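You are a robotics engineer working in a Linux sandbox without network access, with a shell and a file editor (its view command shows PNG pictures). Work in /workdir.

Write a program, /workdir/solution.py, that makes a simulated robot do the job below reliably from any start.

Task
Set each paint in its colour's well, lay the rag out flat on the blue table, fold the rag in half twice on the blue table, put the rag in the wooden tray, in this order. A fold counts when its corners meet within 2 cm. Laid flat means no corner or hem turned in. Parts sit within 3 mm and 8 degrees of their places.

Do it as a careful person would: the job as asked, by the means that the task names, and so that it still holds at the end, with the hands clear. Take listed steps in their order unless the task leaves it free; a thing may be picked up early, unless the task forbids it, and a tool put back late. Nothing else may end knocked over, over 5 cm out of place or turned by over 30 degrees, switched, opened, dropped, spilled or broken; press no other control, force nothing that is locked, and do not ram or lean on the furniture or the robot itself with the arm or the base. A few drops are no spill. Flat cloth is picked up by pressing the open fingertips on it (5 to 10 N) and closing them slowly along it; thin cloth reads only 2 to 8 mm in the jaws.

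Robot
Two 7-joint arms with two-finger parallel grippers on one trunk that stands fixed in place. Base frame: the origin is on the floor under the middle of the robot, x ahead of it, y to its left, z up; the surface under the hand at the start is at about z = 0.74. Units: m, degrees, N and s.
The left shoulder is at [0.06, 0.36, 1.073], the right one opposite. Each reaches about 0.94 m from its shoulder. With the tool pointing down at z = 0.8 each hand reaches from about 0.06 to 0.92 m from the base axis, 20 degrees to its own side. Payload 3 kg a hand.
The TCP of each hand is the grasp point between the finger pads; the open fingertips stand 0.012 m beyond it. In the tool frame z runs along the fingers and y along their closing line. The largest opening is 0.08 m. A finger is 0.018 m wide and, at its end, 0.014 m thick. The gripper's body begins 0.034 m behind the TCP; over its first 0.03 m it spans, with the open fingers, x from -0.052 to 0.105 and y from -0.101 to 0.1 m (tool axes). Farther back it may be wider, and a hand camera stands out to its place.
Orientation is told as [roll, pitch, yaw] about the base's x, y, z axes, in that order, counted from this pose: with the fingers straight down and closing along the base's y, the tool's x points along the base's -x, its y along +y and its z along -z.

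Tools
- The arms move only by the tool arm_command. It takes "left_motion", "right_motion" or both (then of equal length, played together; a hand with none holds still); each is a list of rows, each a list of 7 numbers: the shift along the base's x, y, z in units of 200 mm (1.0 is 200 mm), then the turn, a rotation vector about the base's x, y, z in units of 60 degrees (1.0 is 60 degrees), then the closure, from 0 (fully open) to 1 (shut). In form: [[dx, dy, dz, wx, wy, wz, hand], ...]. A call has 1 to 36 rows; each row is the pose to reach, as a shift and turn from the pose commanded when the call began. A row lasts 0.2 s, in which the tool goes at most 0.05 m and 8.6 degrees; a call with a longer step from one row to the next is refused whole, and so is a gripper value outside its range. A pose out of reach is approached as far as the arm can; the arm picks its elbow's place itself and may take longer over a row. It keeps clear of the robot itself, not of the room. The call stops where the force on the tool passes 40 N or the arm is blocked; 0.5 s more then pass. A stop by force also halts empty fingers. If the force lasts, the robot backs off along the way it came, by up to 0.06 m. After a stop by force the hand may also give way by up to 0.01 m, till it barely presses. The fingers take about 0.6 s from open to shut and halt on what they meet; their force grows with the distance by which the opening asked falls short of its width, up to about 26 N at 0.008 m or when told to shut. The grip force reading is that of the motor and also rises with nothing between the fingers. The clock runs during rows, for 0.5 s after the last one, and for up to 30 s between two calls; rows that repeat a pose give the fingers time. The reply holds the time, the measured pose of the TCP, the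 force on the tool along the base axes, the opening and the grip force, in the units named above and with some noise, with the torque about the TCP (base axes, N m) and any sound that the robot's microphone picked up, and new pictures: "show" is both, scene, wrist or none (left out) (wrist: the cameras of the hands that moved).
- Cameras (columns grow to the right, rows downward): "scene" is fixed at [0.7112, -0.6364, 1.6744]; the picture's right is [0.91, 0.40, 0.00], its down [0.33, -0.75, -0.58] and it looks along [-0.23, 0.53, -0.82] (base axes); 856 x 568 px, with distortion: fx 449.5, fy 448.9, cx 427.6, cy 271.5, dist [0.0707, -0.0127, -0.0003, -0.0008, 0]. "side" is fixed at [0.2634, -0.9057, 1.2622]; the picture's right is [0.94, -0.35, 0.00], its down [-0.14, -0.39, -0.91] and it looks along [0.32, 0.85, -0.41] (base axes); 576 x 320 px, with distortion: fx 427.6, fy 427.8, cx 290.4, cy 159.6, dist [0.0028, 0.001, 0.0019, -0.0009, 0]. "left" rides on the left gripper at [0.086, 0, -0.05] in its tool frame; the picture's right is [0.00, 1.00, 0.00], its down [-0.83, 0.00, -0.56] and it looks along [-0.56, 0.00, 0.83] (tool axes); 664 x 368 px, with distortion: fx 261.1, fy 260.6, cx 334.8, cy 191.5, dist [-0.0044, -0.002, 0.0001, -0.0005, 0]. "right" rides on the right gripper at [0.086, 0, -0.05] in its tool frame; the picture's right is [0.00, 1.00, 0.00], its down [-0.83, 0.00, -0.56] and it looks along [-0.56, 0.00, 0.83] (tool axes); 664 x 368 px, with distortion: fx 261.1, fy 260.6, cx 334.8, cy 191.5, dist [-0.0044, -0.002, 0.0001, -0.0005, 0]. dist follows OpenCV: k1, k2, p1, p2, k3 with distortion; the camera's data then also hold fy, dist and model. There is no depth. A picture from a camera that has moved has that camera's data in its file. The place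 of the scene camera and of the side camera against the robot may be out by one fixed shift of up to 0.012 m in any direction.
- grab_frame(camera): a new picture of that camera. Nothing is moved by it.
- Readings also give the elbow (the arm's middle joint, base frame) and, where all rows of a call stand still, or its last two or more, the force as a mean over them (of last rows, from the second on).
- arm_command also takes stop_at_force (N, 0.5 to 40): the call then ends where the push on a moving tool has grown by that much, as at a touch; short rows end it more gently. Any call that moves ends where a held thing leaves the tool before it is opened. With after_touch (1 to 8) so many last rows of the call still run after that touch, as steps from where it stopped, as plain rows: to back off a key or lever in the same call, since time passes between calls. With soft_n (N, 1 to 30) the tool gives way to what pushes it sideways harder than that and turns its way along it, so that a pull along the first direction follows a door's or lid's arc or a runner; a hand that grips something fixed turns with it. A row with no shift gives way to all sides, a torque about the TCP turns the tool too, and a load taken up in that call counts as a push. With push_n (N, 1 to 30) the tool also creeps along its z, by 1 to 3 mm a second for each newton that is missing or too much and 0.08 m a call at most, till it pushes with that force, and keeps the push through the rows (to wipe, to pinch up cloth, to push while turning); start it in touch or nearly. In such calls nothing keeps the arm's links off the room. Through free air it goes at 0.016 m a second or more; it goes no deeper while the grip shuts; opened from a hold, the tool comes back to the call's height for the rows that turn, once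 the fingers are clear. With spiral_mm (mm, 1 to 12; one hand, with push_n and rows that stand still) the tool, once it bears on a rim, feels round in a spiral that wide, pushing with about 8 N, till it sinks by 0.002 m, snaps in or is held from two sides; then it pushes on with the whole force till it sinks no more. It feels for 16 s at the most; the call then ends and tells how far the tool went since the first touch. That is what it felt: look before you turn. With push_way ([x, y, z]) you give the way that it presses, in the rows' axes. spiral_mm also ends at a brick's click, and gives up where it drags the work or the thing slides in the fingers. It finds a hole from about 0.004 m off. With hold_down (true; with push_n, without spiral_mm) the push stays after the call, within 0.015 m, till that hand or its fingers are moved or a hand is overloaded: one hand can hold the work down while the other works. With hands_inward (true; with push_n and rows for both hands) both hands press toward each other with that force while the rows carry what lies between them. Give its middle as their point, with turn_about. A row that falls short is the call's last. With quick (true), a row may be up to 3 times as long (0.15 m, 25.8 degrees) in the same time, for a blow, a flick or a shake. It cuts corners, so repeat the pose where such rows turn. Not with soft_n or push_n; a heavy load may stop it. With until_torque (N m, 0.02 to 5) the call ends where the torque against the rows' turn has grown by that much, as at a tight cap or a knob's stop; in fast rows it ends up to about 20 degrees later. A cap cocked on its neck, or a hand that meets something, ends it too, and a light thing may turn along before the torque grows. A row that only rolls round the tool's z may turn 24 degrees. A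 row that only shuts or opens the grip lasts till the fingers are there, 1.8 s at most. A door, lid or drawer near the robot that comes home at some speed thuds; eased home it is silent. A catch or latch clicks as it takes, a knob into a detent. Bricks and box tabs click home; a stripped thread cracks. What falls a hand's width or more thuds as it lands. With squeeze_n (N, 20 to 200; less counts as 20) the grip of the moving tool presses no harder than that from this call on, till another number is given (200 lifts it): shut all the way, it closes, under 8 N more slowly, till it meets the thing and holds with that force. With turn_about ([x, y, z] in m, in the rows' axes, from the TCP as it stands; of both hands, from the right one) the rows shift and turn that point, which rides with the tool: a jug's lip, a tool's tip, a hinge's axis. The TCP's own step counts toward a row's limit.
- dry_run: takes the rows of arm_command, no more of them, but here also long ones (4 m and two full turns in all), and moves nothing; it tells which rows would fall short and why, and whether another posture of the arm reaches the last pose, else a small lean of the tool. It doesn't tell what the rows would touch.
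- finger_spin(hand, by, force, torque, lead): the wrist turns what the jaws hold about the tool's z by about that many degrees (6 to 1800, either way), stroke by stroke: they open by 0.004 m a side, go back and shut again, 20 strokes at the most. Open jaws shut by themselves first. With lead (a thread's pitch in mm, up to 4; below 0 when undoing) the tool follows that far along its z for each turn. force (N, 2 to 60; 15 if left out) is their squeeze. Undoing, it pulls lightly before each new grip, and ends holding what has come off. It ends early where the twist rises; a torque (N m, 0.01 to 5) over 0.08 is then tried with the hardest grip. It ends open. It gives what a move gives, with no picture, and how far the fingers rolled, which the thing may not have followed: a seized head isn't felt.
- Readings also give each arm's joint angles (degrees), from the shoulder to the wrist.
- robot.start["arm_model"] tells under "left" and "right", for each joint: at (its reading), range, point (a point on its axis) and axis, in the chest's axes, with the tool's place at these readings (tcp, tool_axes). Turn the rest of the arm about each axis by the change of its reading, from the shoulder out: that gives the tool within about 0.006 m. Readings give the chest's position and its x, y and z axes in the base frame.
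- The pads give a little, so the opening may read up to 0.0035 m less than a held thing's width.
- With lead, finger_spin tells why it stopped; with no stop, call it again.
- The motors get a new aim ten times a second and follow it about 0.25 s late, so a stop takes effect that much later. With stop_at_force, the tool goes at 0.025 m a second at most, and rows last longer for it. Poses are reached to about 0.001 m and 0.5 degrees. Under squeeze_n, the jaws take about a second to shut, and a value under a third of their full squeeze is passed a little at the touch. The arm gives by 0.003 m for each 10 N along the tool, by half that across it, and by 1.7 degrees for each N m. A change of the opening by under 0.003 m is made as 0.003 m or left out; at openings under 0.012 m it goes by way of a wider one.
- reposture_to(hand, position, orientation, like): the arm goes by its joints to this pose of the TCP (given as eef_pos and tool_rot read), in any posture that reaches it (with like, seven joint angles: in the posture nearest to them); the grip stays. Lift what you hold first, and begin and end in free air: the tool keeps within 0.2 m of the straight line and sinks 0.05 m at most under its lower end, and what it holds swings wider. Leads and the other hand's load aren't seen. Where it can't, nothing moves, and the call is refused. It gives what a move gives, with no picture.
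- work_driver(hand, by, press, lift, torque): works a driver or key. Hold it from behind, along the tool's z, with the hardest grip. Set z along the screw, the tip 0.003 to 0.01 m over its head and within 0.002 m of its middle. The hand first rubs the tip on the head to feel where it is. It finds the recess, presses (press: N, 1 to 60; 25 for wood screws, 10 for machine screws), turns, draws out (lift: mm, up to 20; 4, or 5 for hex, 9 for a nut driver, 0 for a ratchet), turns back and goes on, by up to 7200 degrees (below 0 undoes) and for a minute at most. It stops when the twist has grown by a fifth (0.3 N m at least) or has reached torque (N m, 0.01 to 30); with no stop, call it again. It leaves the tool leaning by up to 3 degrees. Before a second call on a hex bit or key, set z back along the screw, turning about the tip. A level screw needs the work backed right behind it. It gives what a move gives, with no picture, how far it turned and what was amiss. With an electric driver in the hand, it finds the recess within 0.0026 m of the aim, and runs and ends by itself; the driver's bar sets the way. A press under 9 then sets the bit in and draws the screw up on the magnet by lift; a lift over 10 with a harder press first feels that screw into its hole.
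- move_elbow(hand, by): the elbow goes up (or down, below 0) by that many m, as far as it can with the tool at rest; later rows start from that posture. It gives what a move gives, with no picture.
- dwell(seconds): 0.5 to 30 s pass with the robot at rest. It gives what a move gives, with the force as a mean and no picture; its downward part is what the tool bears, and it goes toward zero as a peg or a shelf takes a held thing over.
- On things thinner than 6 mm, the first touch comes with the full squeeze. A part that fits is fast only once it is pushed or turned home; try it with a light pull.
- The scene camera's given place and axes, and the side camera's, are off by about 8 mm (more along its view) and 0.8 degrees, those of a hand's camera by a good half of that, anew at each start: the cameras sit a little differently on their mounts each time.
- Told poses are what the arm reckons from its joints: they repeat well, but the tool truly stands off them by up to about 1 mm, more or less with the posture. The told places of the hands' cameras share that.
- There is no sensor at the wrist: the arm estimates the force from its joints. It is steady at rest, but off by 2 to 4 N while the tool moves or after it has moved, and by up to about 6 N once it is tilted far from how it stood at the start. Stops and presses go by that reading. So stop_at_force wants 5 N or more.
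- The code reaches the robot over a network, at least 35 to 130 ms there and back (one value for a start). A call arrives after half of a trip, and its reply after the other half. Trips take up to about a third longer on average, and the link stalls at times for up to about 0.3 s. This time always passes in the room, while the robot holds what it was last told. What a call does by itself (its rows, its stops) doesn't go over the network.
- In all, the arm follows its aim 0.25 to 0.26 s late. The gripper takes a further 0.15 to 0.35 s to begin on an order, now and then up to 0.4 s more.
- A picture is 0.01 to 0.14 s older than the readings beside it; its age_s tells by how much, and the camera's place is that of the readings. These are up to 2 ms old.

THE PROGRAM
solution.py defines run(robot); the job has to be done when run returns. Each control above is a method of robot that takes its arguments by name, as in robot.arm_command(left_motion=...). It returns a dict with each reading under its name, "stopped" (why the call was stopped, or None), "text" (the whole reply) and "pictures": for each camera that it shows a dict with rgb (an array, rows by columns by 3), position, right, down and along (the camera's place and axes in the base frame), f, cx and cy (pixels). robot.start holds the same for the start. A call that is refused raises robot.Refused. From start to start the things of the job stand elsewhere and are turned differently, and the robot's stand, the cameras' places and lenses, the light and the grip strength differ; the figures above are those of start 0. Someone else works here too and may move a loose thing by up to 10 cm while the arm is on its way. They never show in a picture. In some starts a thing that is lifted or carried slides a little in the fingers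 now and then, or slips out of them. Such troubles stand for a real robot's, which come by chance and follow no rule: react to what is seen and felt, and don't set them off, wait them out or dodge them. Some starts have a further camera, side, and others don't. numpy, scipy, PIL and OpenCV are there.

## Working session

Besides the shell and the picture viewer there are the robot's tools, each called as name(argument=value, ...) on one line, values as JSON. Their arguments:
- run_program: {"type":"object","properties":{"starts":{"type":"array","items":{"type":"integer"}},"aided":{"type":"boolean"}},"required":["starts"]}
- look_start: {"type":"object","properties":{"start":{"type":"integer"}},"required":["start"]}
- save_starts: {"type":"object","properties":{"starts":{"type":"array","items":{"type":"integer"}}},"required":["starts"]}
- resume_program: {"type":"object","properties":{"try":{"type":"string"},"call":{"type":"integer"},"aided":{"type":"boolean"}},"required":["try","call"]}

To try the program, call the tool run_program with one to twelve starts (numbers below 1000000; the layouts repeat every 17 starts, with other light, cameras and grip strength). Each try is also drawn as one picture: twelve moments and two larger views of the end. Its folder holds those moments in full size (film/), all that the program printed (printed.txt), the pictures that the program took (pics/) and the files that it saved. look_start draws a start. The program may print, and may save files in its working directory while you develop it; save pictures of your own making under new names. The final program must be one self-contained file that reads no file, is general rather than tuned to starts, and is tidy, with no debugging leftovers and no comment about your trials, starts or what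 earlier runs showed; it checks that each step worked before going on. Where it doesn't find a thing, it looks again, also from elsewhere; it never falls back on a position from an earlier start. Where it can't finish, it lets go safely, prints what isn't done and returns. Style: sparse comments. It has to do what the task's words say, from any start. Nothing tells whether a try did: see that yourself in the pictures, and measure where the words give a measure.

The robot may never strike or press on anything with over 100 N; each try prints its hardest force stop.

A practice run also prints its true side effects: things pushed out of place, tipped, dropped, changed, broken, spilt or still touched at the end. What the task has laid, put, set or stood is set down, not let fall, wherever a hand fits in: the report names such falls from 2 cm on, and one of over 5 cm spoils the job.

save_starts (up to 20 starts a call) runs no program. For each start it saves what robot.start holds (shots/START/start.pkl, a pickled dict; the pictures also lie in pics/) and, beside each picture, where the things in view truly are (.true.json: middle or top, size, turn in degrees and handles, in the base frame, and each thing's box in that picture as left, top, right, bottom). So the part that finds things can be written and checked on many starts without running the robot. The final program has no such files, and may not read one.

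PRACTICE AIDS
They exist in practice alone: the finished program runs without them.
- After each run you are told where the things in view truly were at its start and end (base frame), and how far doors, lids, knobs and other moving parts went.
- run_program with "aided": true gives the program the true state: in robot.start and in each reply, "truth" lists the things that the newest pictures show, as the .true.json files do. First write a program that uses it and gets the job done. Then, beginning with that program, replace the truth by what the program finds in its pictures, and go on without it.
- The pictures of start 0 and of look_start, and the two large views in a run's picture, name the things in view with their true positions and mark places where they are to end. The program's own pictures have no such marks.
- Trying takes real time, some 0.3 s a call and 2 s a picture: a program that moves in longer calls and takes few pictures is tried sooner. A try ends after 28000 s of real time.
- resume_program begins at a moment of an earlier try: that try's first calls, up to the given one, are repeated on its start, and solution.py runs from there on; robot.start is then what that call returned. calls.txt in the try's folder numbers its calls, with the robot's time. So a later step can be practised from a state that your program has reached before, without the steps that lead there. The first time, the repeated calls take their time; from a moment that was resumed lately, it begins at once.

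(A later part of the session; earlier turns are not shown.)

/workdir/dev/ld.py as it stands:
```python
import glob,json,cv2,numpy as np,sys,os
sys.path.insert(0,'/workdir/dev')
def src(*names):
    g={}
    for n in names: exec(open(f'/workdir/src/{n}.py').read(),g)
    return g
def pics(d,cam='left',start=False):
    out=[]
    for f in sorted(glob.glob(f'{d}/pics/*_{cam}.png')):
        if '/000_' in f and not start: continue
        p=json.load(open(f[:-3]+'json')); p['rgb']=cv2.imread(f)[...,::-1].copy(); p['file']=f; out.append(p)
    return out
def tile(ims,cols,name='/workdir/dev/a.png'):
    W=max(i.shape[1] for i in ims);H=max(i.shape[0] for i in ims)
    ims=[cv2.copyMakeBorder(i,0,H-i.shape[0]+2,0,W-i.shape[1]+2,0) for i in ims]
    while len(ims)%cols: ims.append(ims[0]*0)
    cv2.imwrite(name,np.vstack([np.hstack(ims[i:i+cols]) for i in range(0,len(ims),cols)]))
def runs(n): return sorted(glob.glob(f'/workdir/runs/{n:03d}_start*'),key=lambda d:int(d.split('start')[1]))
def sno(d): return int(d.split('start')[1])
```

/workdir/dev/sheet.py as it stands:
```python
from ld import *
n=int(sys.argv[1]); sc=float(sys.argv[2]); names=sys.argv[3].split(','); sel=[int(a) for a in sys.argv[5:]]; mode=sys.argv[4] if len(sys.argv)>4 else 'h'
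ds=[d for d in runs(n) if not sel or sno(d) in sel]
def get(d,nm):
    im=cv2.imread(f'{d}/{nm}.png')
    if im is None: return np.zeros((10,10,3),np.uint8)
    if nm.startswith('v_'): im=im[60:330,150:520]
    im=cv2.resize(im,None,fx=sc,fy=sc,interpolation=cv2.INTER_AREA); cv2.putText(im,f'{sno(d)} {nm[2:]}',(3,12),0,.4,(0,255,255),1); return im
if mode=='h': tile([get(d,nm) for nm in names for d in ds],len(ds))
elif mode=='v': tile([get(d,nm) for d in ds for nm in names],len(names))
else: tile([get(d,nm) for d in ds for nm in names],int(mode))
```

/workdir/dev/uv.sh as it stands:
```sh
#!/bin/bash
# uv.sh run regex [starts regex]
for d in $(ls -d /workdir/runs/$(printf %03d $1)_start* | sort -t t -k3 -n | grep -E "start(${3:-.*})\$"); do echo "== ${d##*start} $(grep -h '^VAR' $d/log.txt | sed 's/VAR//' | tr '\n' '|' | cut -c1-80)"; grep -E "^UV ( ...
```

run_program(starts=[6,23,40,57,1,18,0,13,9,5,14,15], aided=true)

```text
start 6: the program ran to its end; ended at 139 s after 103 calls; force stops 0; side effects: cloth tray was pushed out of place; paint cloth is still touched; picture: runs/054_start6/film.png
truly, at the start (base frame, m): enamel palette middle [0.499, 0.372, 0.745], turned 59.0 degrees; paint pan middle [0.314, 0.455, 0.751], turned -86.0 degrees; paint pan middle [0.321, 0.362, 0.751], turned -81.0 degrees; paint pan middle [0.307, 0.547, 0.751], turned -91.0 degrees; paint pan middle [0.31, 0.501, 0.751], turned -81.0 degrees; paint pan middle [0.317, 0.408, 0.751], turned -91.0 degrees; rag middle [0.467, 0.144, 0.75], its own corners [[0.326, 0.244, 0.741], [0.329, 0.07, 0.744], [0.614, 0.023, 0.741], [0.604, 0.235, 0.741]], 59% lying open; blue table top [0.595, 0.14, 0.74], turned 90.0 degrees; cloth tray top [0.512, -0.154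, 0.745], turned -74.0 degrees; wooden tray middle [0.512, -0.154, 0.755], turned -74.0 degrees; grey paint tray middle [0.314, 0.455, 0.745], turned -86.0 degrees
truly, at the end (base frame, m): enamel palette middle [0.499, 0.372, 0.745], turned 59.0 degrees; paint pan middle [0.314, 0.455, 0.751], turned -86.0 degrees; paint pan middle [0.321, 0.362, 0.751], turned -81.0 degrees; paint pan middle [0.307, 0.547, 0.751], turned -91.0 degrees; paint pan middle [0.31, 0.501, 0.751], turned -81.0 degrees; paint pan middle [0.317, 0.408, 0.751], turned -91.0 degrees; rag middle [0.389, 0.002, 0.742], its own corners [[0.255, 0.162, 0.759], [0.246, -0.147, 0.774], [0.541, -0.156, 0.741], [0.543, 0.162, 0.741]], 98% lying open; blue table top [0.595, 0.14, 0.74], turned 90.0 degrees; cloth tray top [0.5, -0.418, 0.745], turned -90.0 degrees; grey paint tray middle [0.314, 0.455, 0.745], turned -86.0 degrees; wooden tray middle [0.5, -0.418, 0.755], turned -90.0 degrees

start 23: the program ran to its end; ended at 136 s after 103 calls; force stops 1, the hardest at 40 N; side effects: cloth tray was pushed out of place; paint cloth is still touched; picture: runs/054_start23/film.png
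truly, at the start (base frame, m): enamel palette middle [0.499, 0.372, 0.745], turned 59.0 degrees; paint pan middle [0.314, 0.455, 0.751], turned -86.0 degrees; paint pan middle [0.32, 0.362, 0.751], turned -81.0 degrees; paint pan middle [0.307, 0.548, 0.751], turned -91.0 degrees; paint pan middle [0.31, 0.501, 0.751], turned -81.0 degrees; paint pan middle [0.317, 0.409, 0.751], turned -91.0 degrees; rag middle [0.467, 0.144, 0.75], its own corners [[0.325, 0.244, 0.741], [0.329, 0.07, 0.744], [0.614, 0.023, 0.741], [0.604, 0.236, 0.741]], 59% lying open; blue table top [0.595, 0.14, 0.74], turned 90.0 degrees; cloth tray top [0.512, -0.154, 0.745], turned -74.0 degrees; wooden tray middle [0.512, -0.154, 0.755], turned -74.0 degrees; grey paint tray middle [0.314, 0.455, 0.745], turned -86.0 degrees
truly, at the end (base frame, m): enamel palette middle [0.499, 0.372, 0.745], turned 59.0 degrees; paint pan middle [0.314, 0.455, 0.751], turned -86.0 degrees; paint pan middle [0.32, 0.362, 0.751], turned -81.0 degrees; paint pan middle [0.307, 0.548, 0.751], turned -91.0 degrees; paint pan middle [0.31, 0.501, 0.751], turned -81.0 degrees; paint pan middle [0.317, 0.409, 0.751], turned -91.0 degrees; rag middle [0.386, 0.003, 0.741], its own corners [[0.226, 0.159, 0.728], [0.246, -0.155, 0.76], [0.536, -0.149, 0.741], [0.539, 0.164, 0.741]], 98% lying open; blue table top [0.595, 0.14, 0.74], turned 90.0 degrees; cloth tray top [0.5, -0.418, 0.745], turned -90.0 degrees; grey paint tray middle [0.314, 0.455, 0.745], turned -86.0 degrees; wooden tray middle [0.5, -0.418, 0.755], turned -90.0 degrees

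start 40: the program ran to its end; ended at 134 s after 103 calls; force stops 1, the hardest at 40 N; side effects: cloth tray was pushed out of place; paint cloth is still touched; picture: runs/054_start40/film.png
truly, at the start (base frame, m): enamel palette middle [0.499, 0.372, 0.745], turned 59.0 degrees; paint pan middle [0.314, 0.455, 0.751], turned -86.0 degrees; paint pan middle [0.32, 0.362, 0.751], turned -81.0 degrees; paint pan middle [0.307, 0.548, 0.751], turned -91.0 degrees; paint pan middle [0.31, 0.501, 0.751], turned -81.0 degrees; paint pan middle [0.317, 0.409, 0.751], turned -91.0 degrees; rag middle [0.467, 0.144, 0.75], its own corners [[0.325, 0.244, 0.741], [0.329, 0.07, 0.744], [0.614, 0.023, 0.741], [0.604, 0.236, 0.741]], 59% lying open; blue table top [0.595, 0.14, 0.74], turned 90.0 degrees; cloth tray top [0.512, -0.154, 0.745], turned -74.0 degrees; wooden tray middle [0.512, -0.154, 0.755], turned -74.0 degrees; grey paint tray middle [0.314, 0.455, 0.745], turned -86.0 degrees
truly, at the end (base frame, m): enamel palette middle [0.499, 0.372, 0.745], turned 59.0 degrees; paint pan middle [0.314, 0.455, 0.751], turned -86.0 degrees; paint pan middle [0.32, 0.362, 0.751], turned -81.0 degrees; paint pan middle [0.307, 0.548, 0.751], turned -91.0 degrees; paint pan middle [0.31, 0.501, 0.751], turned -81.0 degrees; paint pan middle [0.317, 0.409, 0.751], turned -91.0 degrees; rag middle [0.382, -0.002, 0.741], its own corners [[0.228, 0.159, 0.72], [0.255, -0.153, 0.755], [0.535, -0.16, 0.741], [0.535, 0.161, 0.741]], 100% lying open; blue table top [0.595, 0.14, 0.74], turned 90.0 degrees; cloth tray top [0.501, -0.419, 0.745], turned -90.0 degrees; grey paint tray middle [0.314, 0.455, 0.745], turned -86.0 degrees; wooden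 tray middle [0.501, -0.419, 0.755], turned -90.0 degrees

start 57: the program ran to its end; ended at 140 s after 103 calls; force stops 0; side effects: cloth tray was pushed out of place; paint cloth is still touched; picture: runs/054_start57/film.png
truly, at the start (base frame, m): enamel palette middle [0.499, 0.372, 0.745], turned 59.0 degrees; paint pan middle [0.314, 0.455, 0.751], turned -86.0 degrees; paint pan middle [0.321, 0.362, 0.751], turned -81.0 degrees; paint pan middle [0.307, 0.547, 0.751], turned -91.0 degrees; paint pan middle [0.31, 0.501, 0.751], turned -81.0 degrees; paint pan middle [0.317, 0.408, 0.751], turned -91.0 degrees; rag middle [0.467, 0.144, 0.75], its own corners [[0.326, 0.244, 0.741], [0.329, 0.07, 0.744], [0.614, 0.023, 0.741], [0.604, 0.235, 0.741]], 59% lying open; blue table top [0.595, 0.14, 0.74], turned 90.0 degrees; cloth tray top [0.512, -0.154, 0.745], turned -74.0 degrees; wooden tray middle [0.512, -0.154, 0.755], turned -74.0 degrees; grey paint tray middle [0.314, 0.455, 0.745], turned -86.0 degrees
truly, at the end (base frame, m): enamel palette middle [0.499, 0.372, 0.745], turned 59.0 degrees; paint pan middle [0.314, 0.455, 0.751], turned -86.0 degrees; paint pan middle [0.321, 0.362, 0.751], turned -81.0 degrees; paint pan middle [0.307, 0.547, 0.751], turned -91.0 degrees; paint pan middle [0.31, 0.501, 0.751], turned -81.0 degrees; paint pan middle [0.317, 0.408, 0.751], turned -91.0 degrees; rag middle [0.392, 0.003, 0.741], its own corners [[0.231, 0.163, 0.732], [0.25, -0.152, 0.766], [0.544, -0.155, 0.741], [0.546, 0.162, 0.741]], 99% lying open; blue table top [0.595, 0.14, 0.74], turned 90.0 degrees; cloth tray top [0.501, -0.418, 0.745], turned -90.0 degrees; grey paint tray middle [0.314, 0.455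, 0.745], turned -86.0 degrees; wooden tray middle [0.501, -0.418, 0.755], turned -90.0 degrees

start 1: the program ran to its end; ended at 312 s after 215 calls; force stops 0; side effects: cloth tray was pushed out of place; picture: runs/054_start1/film.png
truly, at the start (base frame, m): enamel palette middle [0.578, 0.441, 0.745], turned -78.0 degrees; paint pan middle [0.404, 0.49, 0.751], turned -69.0 degrees; paint pan middle [0.437, 0.404, 0.751], turned -64.0 degrees; paint pan middle [0.371, 0.577, 0.751], turned -74.0 degrees; paint pan middle [0.387, 0.534, 0.751], turned -64.0 degrees; paint pan middle [0.421, 0.447, 0.751], turned -74.0 degrees; rag middle [0.517, 0.194, 0.751], its own corners [[0.376, 0.294, 0.741], [0.38, 0.12, 0.744], [0.659, 0.072, 0.741], [0.654, 0.285, 0.741]], 57% lying open; blue table top [0.645, 0.19, 0.74], turned 90.0 degrees; cloth tray top [0.501, -0.035, 0.745], turned -96.0 degrees; wooden tray middle [0.501, -0.035, 0.755], turned -96.0 degrees; grey paint tray middle [0.404, 0.49, 0.745], turned -69.0 degrees
truly, at the end (base frame, m): enamel palette middle [0.578, 0.441, 0.745], turned -78.0 degrees; paint pan middle [0.404, 0.49, 0.751], turned -69.0 degrees; paint pan middle [0.437, 0.404, 0.751], turned -64.0 degrees; paint pan middle [0.371, 0.577, 0.751], turned -74.0 degrees; paint pan middle [0.387, 0.534, 0.751], turned -64.0 degrees; paint pan middle [0.421, 0.447, 0.751], turned -74.0 degrees; rag middle [0.5, -0.377, 0.756], its own corners [[0.428, -0.451, 0.761], [0.428, -0.454, 0.767], [0.43, -0.448, 0.766], [0.431, -0.439, 0.746]], 24% lying open; blue table top [0.645, 0.19, 0.74], turned 90.0 degrees; cloth tray top [0.504, -0.368, 0.745], turned -90.0 degrees; wooden tray middle [0.504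, -0.368, 0.755], turned -90.0 degrees; grey paint tray middle [0.404, 0.49, 0.745], turned -69.0 degrees

start 18: the program ran to its end; ended at 303 s after 217 calls; force stops 0; side effects: cloth tray was pushed out of place; picture: runs/054_start18/film.png
truly, at the start (base frame, m): enamel palette middle [0.578, 0.441, 0.745], turned -78.0 degrees; paint pan middle [0.404, 0.49, 0.751], turned -69.0 degrees; paint pan middle [0.437, 0.404, 0.751], turned -64.0 degrees; paint pan middle [0.371, 0.577, 0.751], turned -74.0 degrees; paint pan middle [0.388, 0.534, 0.751], turned -64.0 degrees; paint pan middle [0.421, 0.447, 0.751], turned -74.0 degrees; rag middle [0.517, 0.194, 0.751], its own corners [[0.376, 0.294, 0.741], [0.38, 0.12, 0.744], [0.659, 0.071, 0.741], [0.654, 0.284, 0.741]], 57% lying open; blue table top [0.645, 0.19, 0.74], turned 90.0 degrees; cloth tray top [0.501, -0.035, 0.745], turned -96.0 degrees; wooden tray middle [0.501, -0.035, 0.755], turned -96.0 degrees; grey paint tray middle [0.404, 0.49, 0.745], turned -69.0 degrees
truly, at the end (base frame, m): enamel palette middle [0.578, 0.441, 0.745], turned -78.0 degrees; paint pan middle [0.404, 0.49, 0.751], turned -69.0 degrees; paint pan middle [0.437, 0.404, 0.751], turned -64.0 degrees; paint pan middle [0.371, 0.577, 0.751], turned -74.0 degrees; paint pan middle [0.388, 0.534, 0.751], turned -64.0 degrees; paint pan middle [0.421, 0.447, 0.751], turned -74.0 degrees; rag middle [0.509, -0.353, 0.756], its own corners [[0.416, -0.436, 0.747], [0.42, -0.446, 0.749], [0.423, -0.432, 0.754], [0.441, -0.263, 0.758]], 31% lying open; blue table top [0.645, 0.19, 0.74], turned 90.0 degrees; cloth tray top [0.504, -0.369, 0.745], turned -90.0 degrees; wooden tray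 middle [0.504, -0.369, 0.755], turned -90.0 degrees; grey paint tray middle [0.404, 0.49, 0.745], turned -69.0 degrees

start 0: the program ran to its end; ended at 283 s after 211 calls; force stops 0; side effects: cloth tray was pushed out of place; picture: runs/054_start0/film.png
truly, at the start (base frame, m): enamel palette middle [0.623, 0.586, 0.745], turned 150.0 degrees; paint pan middle [0.438, 0.526, 0.751], turned -86.0 degrees; paint pan middle [0.444, 0.433, 0.751], turned -81.0 degrees; paint pan middle [0.431, 0.619, 0.751], turned -91.0 degrees; paint pan middle [0.434, 0.572, 0.751], turned -81.0 degrees; paint pan middle [0.441, 0.48, 0.751], turned -91.0 degrees; rag middle [0.567, 0.194, 0.751], its own corners [[0.426, 0.294, 0.741], [0.43, 0.12, 0.744], [0.711, 0.072, 0.741], [0.704, 0.285, 0.741]], 58% lying open; blue table top [0.695, 0.19, 0.74], turned 90.0 degrees; cloth tray top [0.554, -0.078, 0.745], turned -62.0 degrees; wooden tray middle [0.554, -0.078, 0.755], turned -62.0 degrees; grey paint tray middle [0.438, 0.526, 0.745], turned -86.0 degrees
truly, at the end (base frame, m): enamel palette middle [0.623, 0.586, 0.745], turned 150.0 degrees; paint pan middle [0.438, 0.526, 0.751], turned -86.0 degrees; paint pan middle [0.444, 0.433, 0.751], turned -81.0 degrees; paint pan middle [0.431, 0.619, 0.751], turned -91.0 degrees; paint pan middle [0.434, 0.572, 0.751], turned -81.0 degrees; paint pan middle [0.441, 0.48, 0.751], turned -91.0 degrees; rag middle [0.543, -0.372, 0.757], its own corners [[0.474, -0.453, 0.749], [0.475, -0.456, 0.751], [0.473, -0.447, 0.758], [0.481, -0.453, 0.746]], 26% lying open; blue table top [0.695, 0.19, 0.74], turned 90.0 degrees; cloth tray top [0.555, -0.368, 0.745], turned -90.0 degrees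; wooden tray middle [0.555, -0.368, 0.755], turned -90.0 degrees; grey paint tray middle [0.438, 0.526, 0.745], turned -86.0 degrees

start 13: the program ran to its end; ended at 287 s after 211 calls; force stops 0; side effects: cloth tray was pushed out of place; picture: runs/054_start13/film.png
truly, at the start (base frame, m): enamel palette middle [0.621, 0.31, 0.745], turned 88.0 degrees; paint pan middle [0.469, 0.42, 0.751], turned -76.0 degrees; paint pan middle [0.491, 0.33, 0.751], turned -71.0 degrees; paint pan middle [0.448, 0.511, 0.751], turned -81.0 degrees; paint pan middle [0.458, 0.466, 0.751], turned -71.0 degrees; paint pan middle [0.48, 0.375, 0.751], turned -81.0 degrees; rag middle [0.567, 0.094, 0.75], its own corners [[0.426, 0.194, 0.741], [0.429, 0.02, 0.744], [0.714, -0.027, 0.741], [0.704, 0.185, 0.741]], 59% lying open; blue table top [0.695, 0.09, 0.74], turned 90.0 degrees; cloth tray top [0.642, -0.185, 0.745], turned -96.0 degrees; wooden tray middle [0.642, -0.185, 0.755], turned -96.0 degrees; grey paint tray middle [0.469, 0.42, 0.745], turned -76.0 degrees
truly, at the end (base frame, m): enamel palette middle [0.621, 0.31, 0.745], turned 88.0 degrees; paint pan middle [0.469, 0.42, 0.751], turned -76.0 degrees; paint pan middle [0.491, 0.33, 0.751], turned -71.0 degrees; paint pan middle [0.448, 0.511, 0.751], turned -81.0 degrees; paint pan middle [0.458, 0.466, 0.751], turned -71.0 degrees; paint pan middle [0.48, 0.375, 0.751], turned -81.0 degrees; rag middle [0.55, -0.478, 0.75], its own corners [[0.464, -0.551, 0.752], [0.465, -0.554, 0.754], [0.469, -0.54, 0.759], [0.484, -0.556, 0.746]], 27% lying open; blue table top [0.695, 0.09, 0.74], turned 90.0 degrees; cloth tray top [0.555, -0.469, 0.745], turned -90.0 degrees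; wooden tray middle [0.555, -0.469, 0.755], turned -90.0 degrees; grey paint tray middle [0.469, 0.42, 0.745], turned -76.0 degrees

start 9: the program ran to its end; ended at 296 s after 219 calls; force stops 0; side effects: cloth tray was pushed out of place; picture: runs/054_start9/film.png
truly, at the start (base frame, m): enamel palette middle [0.653, 0.397, 0.745], turned -96.0 degrees; paint pan middle [0.494, 0.487, 0.751], turned -103.0 degrees; paint pan middle [0.473, 0.396, 0.751], turned -98.0 degrees; paint pan middle [0.516, 0.577, 0.751], turned -108.0 degrees; paint pan middle [0.505, 0.532, 0.751], turned -98.0 degrees; paint pan middle [0.484, 0.441, 0.751], turned -108.0 degrees; rag middle [0.617, 0.144, 0.75], its own corners [[0.476, 0.244, 0.741], [0.479, 0.07, 0.744], [0.764, 0.023, 0.741], [0.754, 0.235, 0.741]], 59% lying open; blue table top [0.745, 0.14, 0.74], turned 90.0 degrees; cloth tray top [0.62, -0.118, 0.745], turned -122.0 degrees; wooden tray middle [0.62, -0.118, 0.755], turned -122.0 degrees; grey paint tray middle [0.494, 0.487, 0.745], turned -103.0 degrees
truly, at the end (base frame, m): enamel palette middle [0.653, 0.397, 0.745], turned -96.0 degrees; paint pan middle [0.494, 0.487, 0.751], turned -103.0 degrees; paint pan middle [0.473, 0.396, 0.751], turned -98.0 degrees; paint pan middle [0.516, 0.577, 0.751], turned -108.0 degrees; paint pan middle [0.505, 0.532, 0.751], turned -98.0 degrees; paint pan middle [0.484, 0.441, 0.751], turned -108.0 degrees; rag middle [0.597, -0.427, 0.75], its own corners [[0.516, -0.501, 0.749], [0.519, -0.508, 0.751], [0.517, -0.492, 0.757], [0.529, -0.505, 0.746]], 28% lying open; blue table top [0.745, 0.14, 0.74], turned 90.0 degrees; cloth tray top [0.606, -0.418, 0.745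], turned -90.0 degrees; wooden tray middle [0.606, -0.418, 0.755], turned -90.0 degrees; grey paint tray middle [0.494, 0.487, 0.745], turned -103.0 degrees

start 5: the program ran to its end; ended at 317 s after 219 calls; force stops 0; side effects: cloth tray was pushed out of place; picture: runs/054_start5/film.png
truly, at the start (base frame, m): enamel palette middle [0.686, 0.438, 0.745], turned 100.0 degrees; paint pan middle [0.531, 0.524, 0.751], turned -98.0 degrees; paint pan middle [0.518, 0.432, 0.751], turned -93.0 degrees; paint pan middle [0.544, 0.616, 0.751], turned -103.0 degrees; paint pan middle [0.537, 0.57, 0.751], turned -93.0 degrees; paint pan middle [0.525, 0.478, 0.751], turned -103.0 degrees; rag middle [0.667, 0.194, 0.75], its own corners [[0.525, 0.294, 0.741], [0.529, 0.12, 0.744], [0.814, 0.073, 0.741], [0.804, 0.286, 0.741]], 59% lying open; blue table top [0.795, 0.19, 0.74], turned 90.0 degrees; cloth tray top [0.665, -0.062, 0.745], turned -94.0 degrees; wooden tray middle [0.665, -0.062, 0.755], turned -94.0 degrees; grey paint tray middle [0.531, 0.524, 0.745], turned -98.0 degrees
truly, at the end (base frame, m): enamel palette middle [0.686, 0.438, 0.745], turned 100.0 degrees; paint pan middle [0.531, 0.524, 0.751], turned -98.0 degrees; paint pan middle [0.518, 0.432, 0.751], turned -93.0 degrees; paint pan middle [0.544, 0.616, 0.751], turned -103.0 degrees; paint pan middle [0.537, 0.57, 0.751], turned -93.0 degrees; paint pan middle [0.525, 0.478, 0.751], turned -103.0 degrees; rag middle [0.646, -0.378, 0.75], its own corners [[0.569, -0.455, 0.747], [0.564, -0.456, 0.753], [0.566, -0.444, 0.759], [0.573, -0.452, 0.746]], 27% lying open; blue table top [0.795, 0.19, 0.74], turned 90.0 degrees; cloth tray top [0.656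, -0.369, 0.745], turned -90.0 degrees; wooden tray middle [0.656, -0.369, 0.755], turned -90.0 degrees; grey paint tray middle [0.531, 0.524, 0.745], turned -98.0 degrees

start 14: the program ran to its end; ended at 313 s after 219 calls; force stops 0; side effects: cloth tray was pushed out of place; picture: runs/054_start14/film.png
truly, at the start (base frame, m): enamel palette middle [0.63, 0.506, 0.745], turned 105.0 degrees; paint pan middle [0.443, 0.534, 0.751], turned -98.0 degrees; paint pan middle [0.429, 0.442, 0.751], turned -93.0 degrees; paint pan middle [0.456, 0.626, 0.751], turned -103.0 degrees; paint pan middle [0.449, 0.58, 0.751], turned -93.0 degrees; paint pan middle [0.436, 0.488, 0.751], turned -103.0 degrees; rag middle [0.567, 0.245, 0.752], its own corners [[0.426, 0.344, 0.741], [0.43, 0.169, 0.744], [0.705, 0.124, 0.741], [0.703, 0.336, 0.741]], 57% lying open; blue table top [0.695, 0.24, 0.74], turned 90.0 degrees; cloth tray top [0.544, 0.02, 0.745], turned -88.0 degrees; wooden tray middle [0.544, 0.02, 0.755], turned -88.0 degrees; grey paint tray middle [0.443, 0.534, 0.745], turned -98.0 degrees
truly, at the end (base frame, m): enamel palette middle [0.63, 0.506, 0.745], turned 105.0 degrees; paint pan middle [0.443, 0.534, 0.751], turned -98.0 degrees; paint pan middle [0.429, 0.442, 0.751], turned -93.0 degrees; paint pan middle [0.456, 0.626, 0.751], turned -103.0 degrees; paint pan middle [0.449, 0.58, 0.751], turned -93.0 degrees; paint pan middle [0.436, 0.488, 0.751], turned -103.0 degrees; rag middle [0.547, -0.328, 0.75], its own corners [[0.472, -0.407, 0.748], [0.465, -0.406, 0.751], [0.471, -0.399, 0.759], [0.473, -0.402, 0.746]], 27% lying open; blue table top [0.695, 0.24, 0.74], turned 90.0 degrees; cloth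 tray top [0.555, -0.318, 0.745], turned -90.0 degrees; wooden tray middle [0.555, -0.318, 0.755], turned -90.0 degrees; grey paint tray middle [0.443, 0.534, 0.745], turned -98.0 degrees

start 15: the program ran to its end; ended at 290 s after 219 calls; force stops 0; side effects: cloth tray was pushed out of place; picture: runs/054_start15/film.png
truly, at the start (base frame, m): enamel palette middle [0.669, 0.414, 0.745], turned 155.0 degrees; paint pan middle [0.461, 0.435, 0.751], turned -89.0 degrees; paint pan middle [0.462, 0.342, 0.751], turned -84.0 degrees; paint pan middle [0.459, 0.527, 0.751], turned -94.0 degrees; paint pan middle [0.46, 0.481, 0.751], turned -84.0 degrees; paint pan middle [0.461, 0.388, 0.751], turned -94.0 degrees; rag middle [0.617, 0.145, 0.752], its own corners [[0.476, 0.244, 0.741], [0.479, 0.07, 0.744], [0.754, 0.023, 0.741], [0.753, 0.237, 0.741]], 57% lying open; blue table top [0.745, 0.14, 0.74], turned 90.0 degrees; cloth tray top [0.635, -0.104, 0.745], turned -63.0 degrees; wooden tray middle [0.635, -0.104, 0.755], turned -63.0 degrees; grey paint tray middle [0.461, 0.435, 0.745], turned -89.0 degrees
truly, at the end (base frame, m): enamel palette middle [0.669, 0.414, 0.745], turned 155.0 degrees; paint pan middle [0.461, 0.435, 0.751], turned -89.0 degrees; paint pan middle [0.462, 0.342, 0.751], turned -84.0 degrees; paint pan middle [0.459, 0.527, 0.751], turned -94.0 degrees; paint pan middle [0.46, 0.481, 0.751], turned -84.0 degrees; paint pan middle [0.461, 0.388, 0.751], turned -94.0 degrees; rag middle [0.598, -0.426, 0.75], its own corners [[0.526, -0.503, 0.748], [0.516, -0.503, 0.752], [0.516, -0.496, 0.759], [0.529, -0.499, 0.746]], 28% lying open; blue table top [0.745, 0.14, 0.74], turned 90.0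 degrees; cloth tray top [0.604, -0.419, 0.745], turned -90.0 degrees; wooden tray middle [0.604, -0.419, 0.755], turned -90.0 degrees; grey paint tray middle [0.461, 0.435, 0.745], turned -89.0 degrees
```

```bash
cd /workdir; sed -i 's/\^N .\*roll/^N .*depth/' dev/uv.sh; dev/uv.sh 54 'F1|E2|F2|slid|Tshut|T' | sed -E 's/ gap .*//'
```

```text
== 0  (23, 3, 26)|
N F1 depth [20. 22.]
F1 u [288 285 286 283] v [163 -156 -152 164] z [7 2 1 1] max 320 top 16
 STOP stopped in row 1 (left hand): the arm was blocked (arm near the other arm); the commanded pose is now the measured
E2 u [297 -21 -17 299] v [-54 -83 -84 -48] z [6 1 1 1] max 321 top 16
N F2 depth [11. 11.]
F2 u [284 293 284 286] v [-61 -60 -60 -56] z [5 7 14 1] max 13 top 49
slid u [-36 -40 -36 -29] v [-46 -54 -47 -52] z [3 5 13 -10] max 24 top 49
Tshut u [-22 -25 -24 -16] v [-47 -54 -46 -52] z [35 40 40 28] max 15 top 50
T u [-81 -80 -82 -74] v [-83 -86 -77 -83] z [9 11 18 6] max 15 top 47
== 1  (23, 3, 26)|
N F1 depth [21. 22.]
F1 u [281 289 285 283] v [166 -153 -152 160] z [4 2 1 1] max 319 top 16
E2 u [287 -33 -31 282] v [-78 -83 -80 -80] z [4 -4 -6 1] max 320 top 16
N F2 depth [22. 22.]
F2 u [281 288 281 276] v [-77 -79 -75 -78] z [4 9 13 1] max 14 top 38
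slid u [-34 -41 -34 -28] v [-50 -53 -51 -45] z [-1 7 12 -7] max 20 top 38
Tshut u [-19 -25 -20 -1] v [-50 -54 -51 -46] z [34 42 40 15] max 37 top 42
T u [-77 -77 -75 -74] v [-81 -84 -78 -69] z [21 27 26 6] max 25 top 47
== 5  (28, 0, 31)|
N F1 depth [25. 28.]
F1 u [256 258 252 254] v [162 -154 -152 162] z [5 1 1 3] max 316 top 16
E2 u [280 -34 -33 281] v [-78 -84 -78 -74] z [5 -12 -13 3] max 315 top 15
N F2 depth [29. 29.]
F2 u [247 253 243 247] v [-76 -81 -79 -72] z [2 9 13 1] max 14 top 33
slid u [-38 -48 -39 -37] v [-50 -50 -44 -53] z [-4 3 10 -5] max 17 top 32
Tshut u [-27 -33 -28 -23] v [-49 -49 -43 -52] z [35 42 38 30] max 15 top 42
T u [-86 -91 -89 -82] v [-85 -86 -74 -82] z [7 13 19 6] max 16 top 37
== 6  (23, 3, 26)|
TROUBLE empty
== 9  (23, 3, 26)|
N F1 depth [20. 22.]
F1 u [295 285 286 284] v [156 -161 -154 164] z [10 1 1 1] max 325 top 18
E2 u [282 -34 -28 290] v [-81 -77 -78 -70] z [10 -7 -5 1] max 324 top 18
N F2 depth [22. 22.]
F2 u [281 293 278 287] v [-82 -79 -82 -71] z [4 7 12 1] max 17 top 30
slid u [-36 -42 -33 -30] v [-46 -55 -42 -58] z [3 6 11 -7] max 24 top 30
Tshut u [-23 -26 -22 -15] v [-45 -55 -41 -57] z [35 43 38 28] max 20 top 43
T u [-89 -86 -88 -76] v [-81 -88 -72 -85] z [9 11 17 6] max 20 top 33
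== 13  (28, 0, 31)|
N F1 depth [5. 29.]
F1 u [294 286 280 277] v [126 -188 -184 131] z [12 1 1 1] max 319 top 19
E2 u [275 -37 -34 279] v [-117 -110 -104 -102] z [12 -14 -12 1] max 316 top 18
N F2 depth [27. 27.]
F2 u [274 284 272 279] v [-117 -114 -113 -101] z [11 14 13 1] max 19 top 30
slid u [-43 -48 -37 -29] v [-77 -82 -74 -89] z [5 8 10 -11] max 27 top 30
Tshut u [-29 -34 -26 -19] v [-71 -81 -73 -89] z [36 40 36 26] max 22 top 40
T u [-91 -90 -86 -71] v [-81 -84 -70 -86] z [12 14 19 6] max 25 top 31
== 14  (23, 3, 31)|
N F1 depth [21. 22.]
F1 u [283 290 282 286] v [194 -123 -124 192] z [11 1 1 1] max 318 top 18
E2 u [286 -31 -31 284] v [-56 -64 -57 -59] z [10 -5 -7 1] max 317 top 16
N F2 depth [23. 23.]
F2 u [282 284 278 279] v [-56 -63 -56 -58] z [2 6 13 1] max 12 top 24
slid u [-40 -46 -37 -38] v [-34 -30 -30 -30] z [-4 2 11 -7] max 18 top 23
Tshut u [-25 -29 -24 -19] v [-35 -31 -29 -31] z [39 45 42 32] max 16 top 45
T u [-83 -90 -84 -82] v [-87 -86 -79 -82] z [8 11 19 6] max 13 top 29
== 15  (28, 0, 26)|
N F1 depth [24. 25.]
F1 u [281 287 282 280] v [167 -151 -153 164] z [9 1 1 1] max 320 top 16
E2 u [280 -34 -34 278] v [-79 -79 -75 -78] z [10 -14 -17 1] max 315 top 16
N F2 depth [31. 31.]
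F2 u [276 285 279 274] v [-77 -86 -85 -76] z [2 6 11 1] max 15 top 32
slid u [-30 -43 -38 -28] v [-52 -51 -46 -51] z [-2 2 8 -4] max 16 top 30
Tshut u [-19 -28 -26 -13] v [-51 -50 -45 -50] z [28 39 38 21] max 23 top 39
T u [-79 -89 -89 -76] v [-83 -83 -76 -79] z [8 12 19 6] max 18 top 36
== 18  (28, 0, 31)|
N F1 depth [4. 20.]
F1 u [293 288 280 278] v [163 -157 -154 164] z [17 1 1 1] max 321 top 18
E2 u [279 -37 -34 281] v [-90 -85 -77 -72] z [15 -12 -12 1] max 318 top 18
N F2 depth [25. 25.]
F2 u [282 291 278 283] v [-93 -85 -81 -71] z [11 10 12 1] max 24 top 31
slid u [-47 -47 -35 -29] v [-41 -54 -46 -59] z [6 5 9 -10] max 30 top 29
Tshut u [-23 -32 -23 -30] v [-40 -54 -46 -58] z [33 39 36 -8] max 47 top 39
T u [-89 -85 -82 -64] v [-66 -76 -62 107] z [7 9 14 18] max 184 top 59
== 23  (23, -2, 26)|
 STOP stopped in row 1 (left hand): the force on the tool passed its limit at 40 N (the readings are from after the stop
TROUBLE empty
== 40  (28, 0, 30)|
 STOP stopped in row 1 (right hand): the force on the tool passed its limit at 40 N (the readings are from after the sto
TROUBLE empty
== 57  (19, 3, 22)|
TROUBLE empty
```

```bash
cd /workdir; for s in 6 23 40 57; do echo == $s; grep -B16 "^UV F1shut" runs/054_start$s/log.txt | grep -E "^    [lr]|^N|STOP" | sed -E 's/ q=.*//' | cut -c1-110; grep -E "^UV (E1|F1shut)" runs/054_start$s/log.txt | sed -E 's/  */ /g' | cut -c1-80; done; grep -B8 -A3 "STOP.*block" runs/054_start0/log.txt | cut -c1-150; cd dev; python sheet.py 54 0.75 v_F10_l,v_F11_l h 6 23 40 57 13 18 0
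```

```text
== 6
    l [0.2418, 0.1515, 0.8043] [19.8, 0.2, -90.1] F=[0.2, -2.6, -0.7] gap=0.0762 gf=0.0
    r [0.2418, -0.1421, 0.8045] [-20.0, -0.1, 89.9] F=[0.0, -0.2, 1.1] gap=0.0784 gf=0.1
    l [0.2581, 0.1513, 0.7472] [20.1, -0.3, -90.1] F=[0.5, -1.5, 0.4] gap=0.0762 gf=0.0
    r [0.2577, -0.1423, 0.7463] [-20.0, -0.2, 89.9] F=[0.1, 0.5, 1.7] gap=0.0784 gf=0.1
    l [0.2473, 0.1506, 0.7698] [32.2, 0.0, -89.6] F=[-1.7, -0.9, -1.7] gap=0.0208 gf=0.0
    r [0.2484, -0.142, 0.7697] [-31.8, 0.0, 89.9] F=[-0.7, 0.1, 2.1] gap=0.0195 gf=0.0
    l [0.2473, 0.1506, 0.7698] [32.2, 0.0, -89.6] F=[-1.6, -1.0, -1.7] gap=0.0 gf=18.0
    r [0.2484, -0.142, 0.7697] [-31.8, 0.0, 89.9] F=[-0.8, 0.2, 2.1] gap=0.0019 gf=23.3
UV E1 u [-27 -32 286 288] v [ 164 -155 -156 162] z [-10 3 1 1] p 319 318 q 315 3
UV F1shut u [ 0 -9 286 288] v [ 162 -147 -156 162] z [19 34 1 1] p 309 318 q 288
== 23
    l [0.2419, 0.1475, 0.8044] [19.8, 0.1, -90.1] F=[2.4, 0.2, -0.4] gap=0.0783 gf=0.1
    r [0.2419, -0.142, 0.8043] [-20.0, 0.0, 89.9] F=[1.4, -0.3, 0.7] gap=0.076 gf=0.0
    l [0.2578, 0.1465, 0.7465] [19.8, 0.1, -90.2] F=[1.8, -0.7, -0.6] gap=0.0783 gf=0.1
    r [0.2576, -0.1422, 0.7467] [-19.9, -0.1, 90.4] F=[-0.7, 1.3, 0.2] gap=0.076 gf=0.0
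    l [0.2426, 0.1465, 0.7648] [32.4, -0.4, -89.7] F=[2.6, 1.1, -1.0] gap=0.0423 gf=0.1
    r [0.2433, -0.1415, 0.7648] [-32.1, -0.2, 89.8] F=[1.9, -0.3, 0.7] gap=0.0281 gf=0.0
    l [0.2425, 0.1468, 0.7648] [32.4, -0.3, -89.7] F=[2.9, 0.7, -0.7] gap=0.0 gf=29.9
    r [0.2434, -0.1415, 0.7649] [-32.2, -0.2, 89.8] F=[1.9, -0.3, 0.7] gap=0.0018 gf=23.8
UV E1 u [-28 -33 281 284] v [ 160 -155 -149 164] z [-12 2 1 1] p 315 313 q 312 3
UV F1shut u [-29 -9 281 284] v [ 159 -155 -149 164] z [-12 20 1 1] p 316 313 q 3
== 40
    l [0.2358, 0.1457, 0.8044] [20.3, -0.2, -90.0] F=[-1.6, 0.2, 2.1] gap=0.0759 gf=0.1
    r [0.2371, -0.1445, 0.8041] [-20.2, -0.2, 90.1] F=[-0.3, 0.1, -0.1] gap=0.0783 gf=0.1
    l [0.2533, 0.1465, 0.7467] [19.7, -0.1, -90.1] F=[-1.1, 0.1, 1.3] gap=0.0759 gf=0.0
    r [0.2526, -0.1451, 0.7471] [-19.9, 0.2, 90.1] F=[-2.2, 1.0, -2.3] gap=0.0783 gf=0.0
    l [0.2452, 0.1461, 0.7669] [31.7, 0.0, -89.8] F=[-0.6, 0.6, 2.2] gap=0.02 gf=0.2
    r [0.2456, -0.1452, 0.7665] [-32.0, -0.2, 89.7] F=[-0.8, 0.9, -2.3] gap=0.0203 gf=0.1
    l [0.2451, 0.146, 0.7669] [32.2, -0.2, -89.8] F=[-1.2, 1.2, 1.1] gap=0.0 gf=17.9
    r [0.2457, -0.1452, 0.7665] [-32.0, -0.2, 89.7] F=[-0.6, 0.8, -2.3] gap=0.0 gf=17.4
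UV E1 u [-26 -37 280 280] v [ 159 -158 -160 161] z [-21 -8 1 1] p 317 321 q 306 
UV F1shut u [-27 0 280 280] v [ 159 -153 -160 161] z [-20 15 1 1] p 315 321 q 30
== 57
    l [0.2462, 0.1507, 0.8047] [20.2, -0.1, -90.0] F=[-0.8, 0.1, -0.9] gap=0.0781 gf=0.2
    r [0.2449, -0.1395, 0.8048] [-20.3, -0.1, 90.1] F=[0.8, 0.6, 0.3] gap=0.0775 gf=0.0
    l [0.2619, 0.1511, 0.7463] [19.9, 0.2, -90.0] F=[-0.8, 0.5, 0.0] gap=0.0781 gf=0.2
    r [0.2623, -0.1409, 0.7464] [-19.8, 0.0, 90.0] F=[1.6, 0.0, 0.5] gap=0.0775 gf=0.0
    l [0.2473, 0.1511, 0.7701] [32.1, -0.1, -90.0] F=[1.3, 0.2, 0.3] gap=0.022 gf=0.1
    r [0.2476, -0.1393, 0.7695] [-32.1, -0.2, 89.9] F=[1.1, 1.8, -0.8] gap=0.0223 gf=0.0
    l [0.2474, 0.1511, 0.7702] [32.1, -0.1, -90.0] F=[1.3, 0.3, 0.3] gap=0.0 gf=5.4
    r [0.2476, -0.1393, 0.7694] [-32.1, -0.2, 89.9] F=[1.1, 1.8, -0.7] gap=0.0019 gf=30.2
UV E1 u [-24 -29 289 291] v [ 164 -153 -155 162] z [-8 3 1 1] p 317 317 q 315 31
UV F1shut u [-24 -5 289 291] v [ 163 -152 -155 162] z [-8 26 1 1] p 317 317 q 31
#130 t=170.5 (2s) 4 
    l [0.4263, 0.0541, 0.7755] [-0.1, -12.2, -89.1] F=[0.4, -0.9, 2.2] gap=0.0 gf=19.9 q=[18, 26, 20, 144, 14, 5, -67]
    r [0.4271, -0.0658, 0.7744] [0.0, -12.3, 90.5] F=[-1.1, -0.5, 0.1] gap=0.0 gf=20.3 q=[23, 24, 16, 144, 29, 6, -82]
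#131 t=172.2 (4s) 1 stop_at_force=6
    l [0.4269, 0.0544, 0.7561] [-0.1, -12.1, -89.1] F=[0.6, 1.0, 2.8] gap=0.0 gf=20.7 q=[19, 29, 19, 143, 14, 3, -67]
    STOP stopped in row 1 (left hand): the force on the tool changed by as much as was asked; the commanded pose now lies on the row's line, as far al
#132 t=173.2 (2s) 1 stop_at_force=6
    r [0.4274, -0.0662, 0.7688] [0.0, -12.3, 90.5] F=[-0.8, -0.3, 0.2] gap=0.0 gf=20.0 q=[23, 26, 17, 143, 29, 5, -82]
    STOP stopped in row 1 (left hand): the arm was blocked (arm near the other arm); the commanded pose is now the measured one
#133 t=174.1 (2s) 2 push_n=4
    l [0.4261, 0.0542, 0.7558] [-0.1, -12.1, -89.1] F=[-0.7, -1.5, 4.7] gap=0.0 gf=20.2 q=[19, 29, 19, 143, 14, 2, -67]
    r [0.4272, -0.0659, 0.7662] [0.0, -12.3, 90.5] F=[-0.6, -0.1, -0.3] gap=0.0 gf=20.7 q=[23, 26, 17, 143, 29, 5, -82]
```

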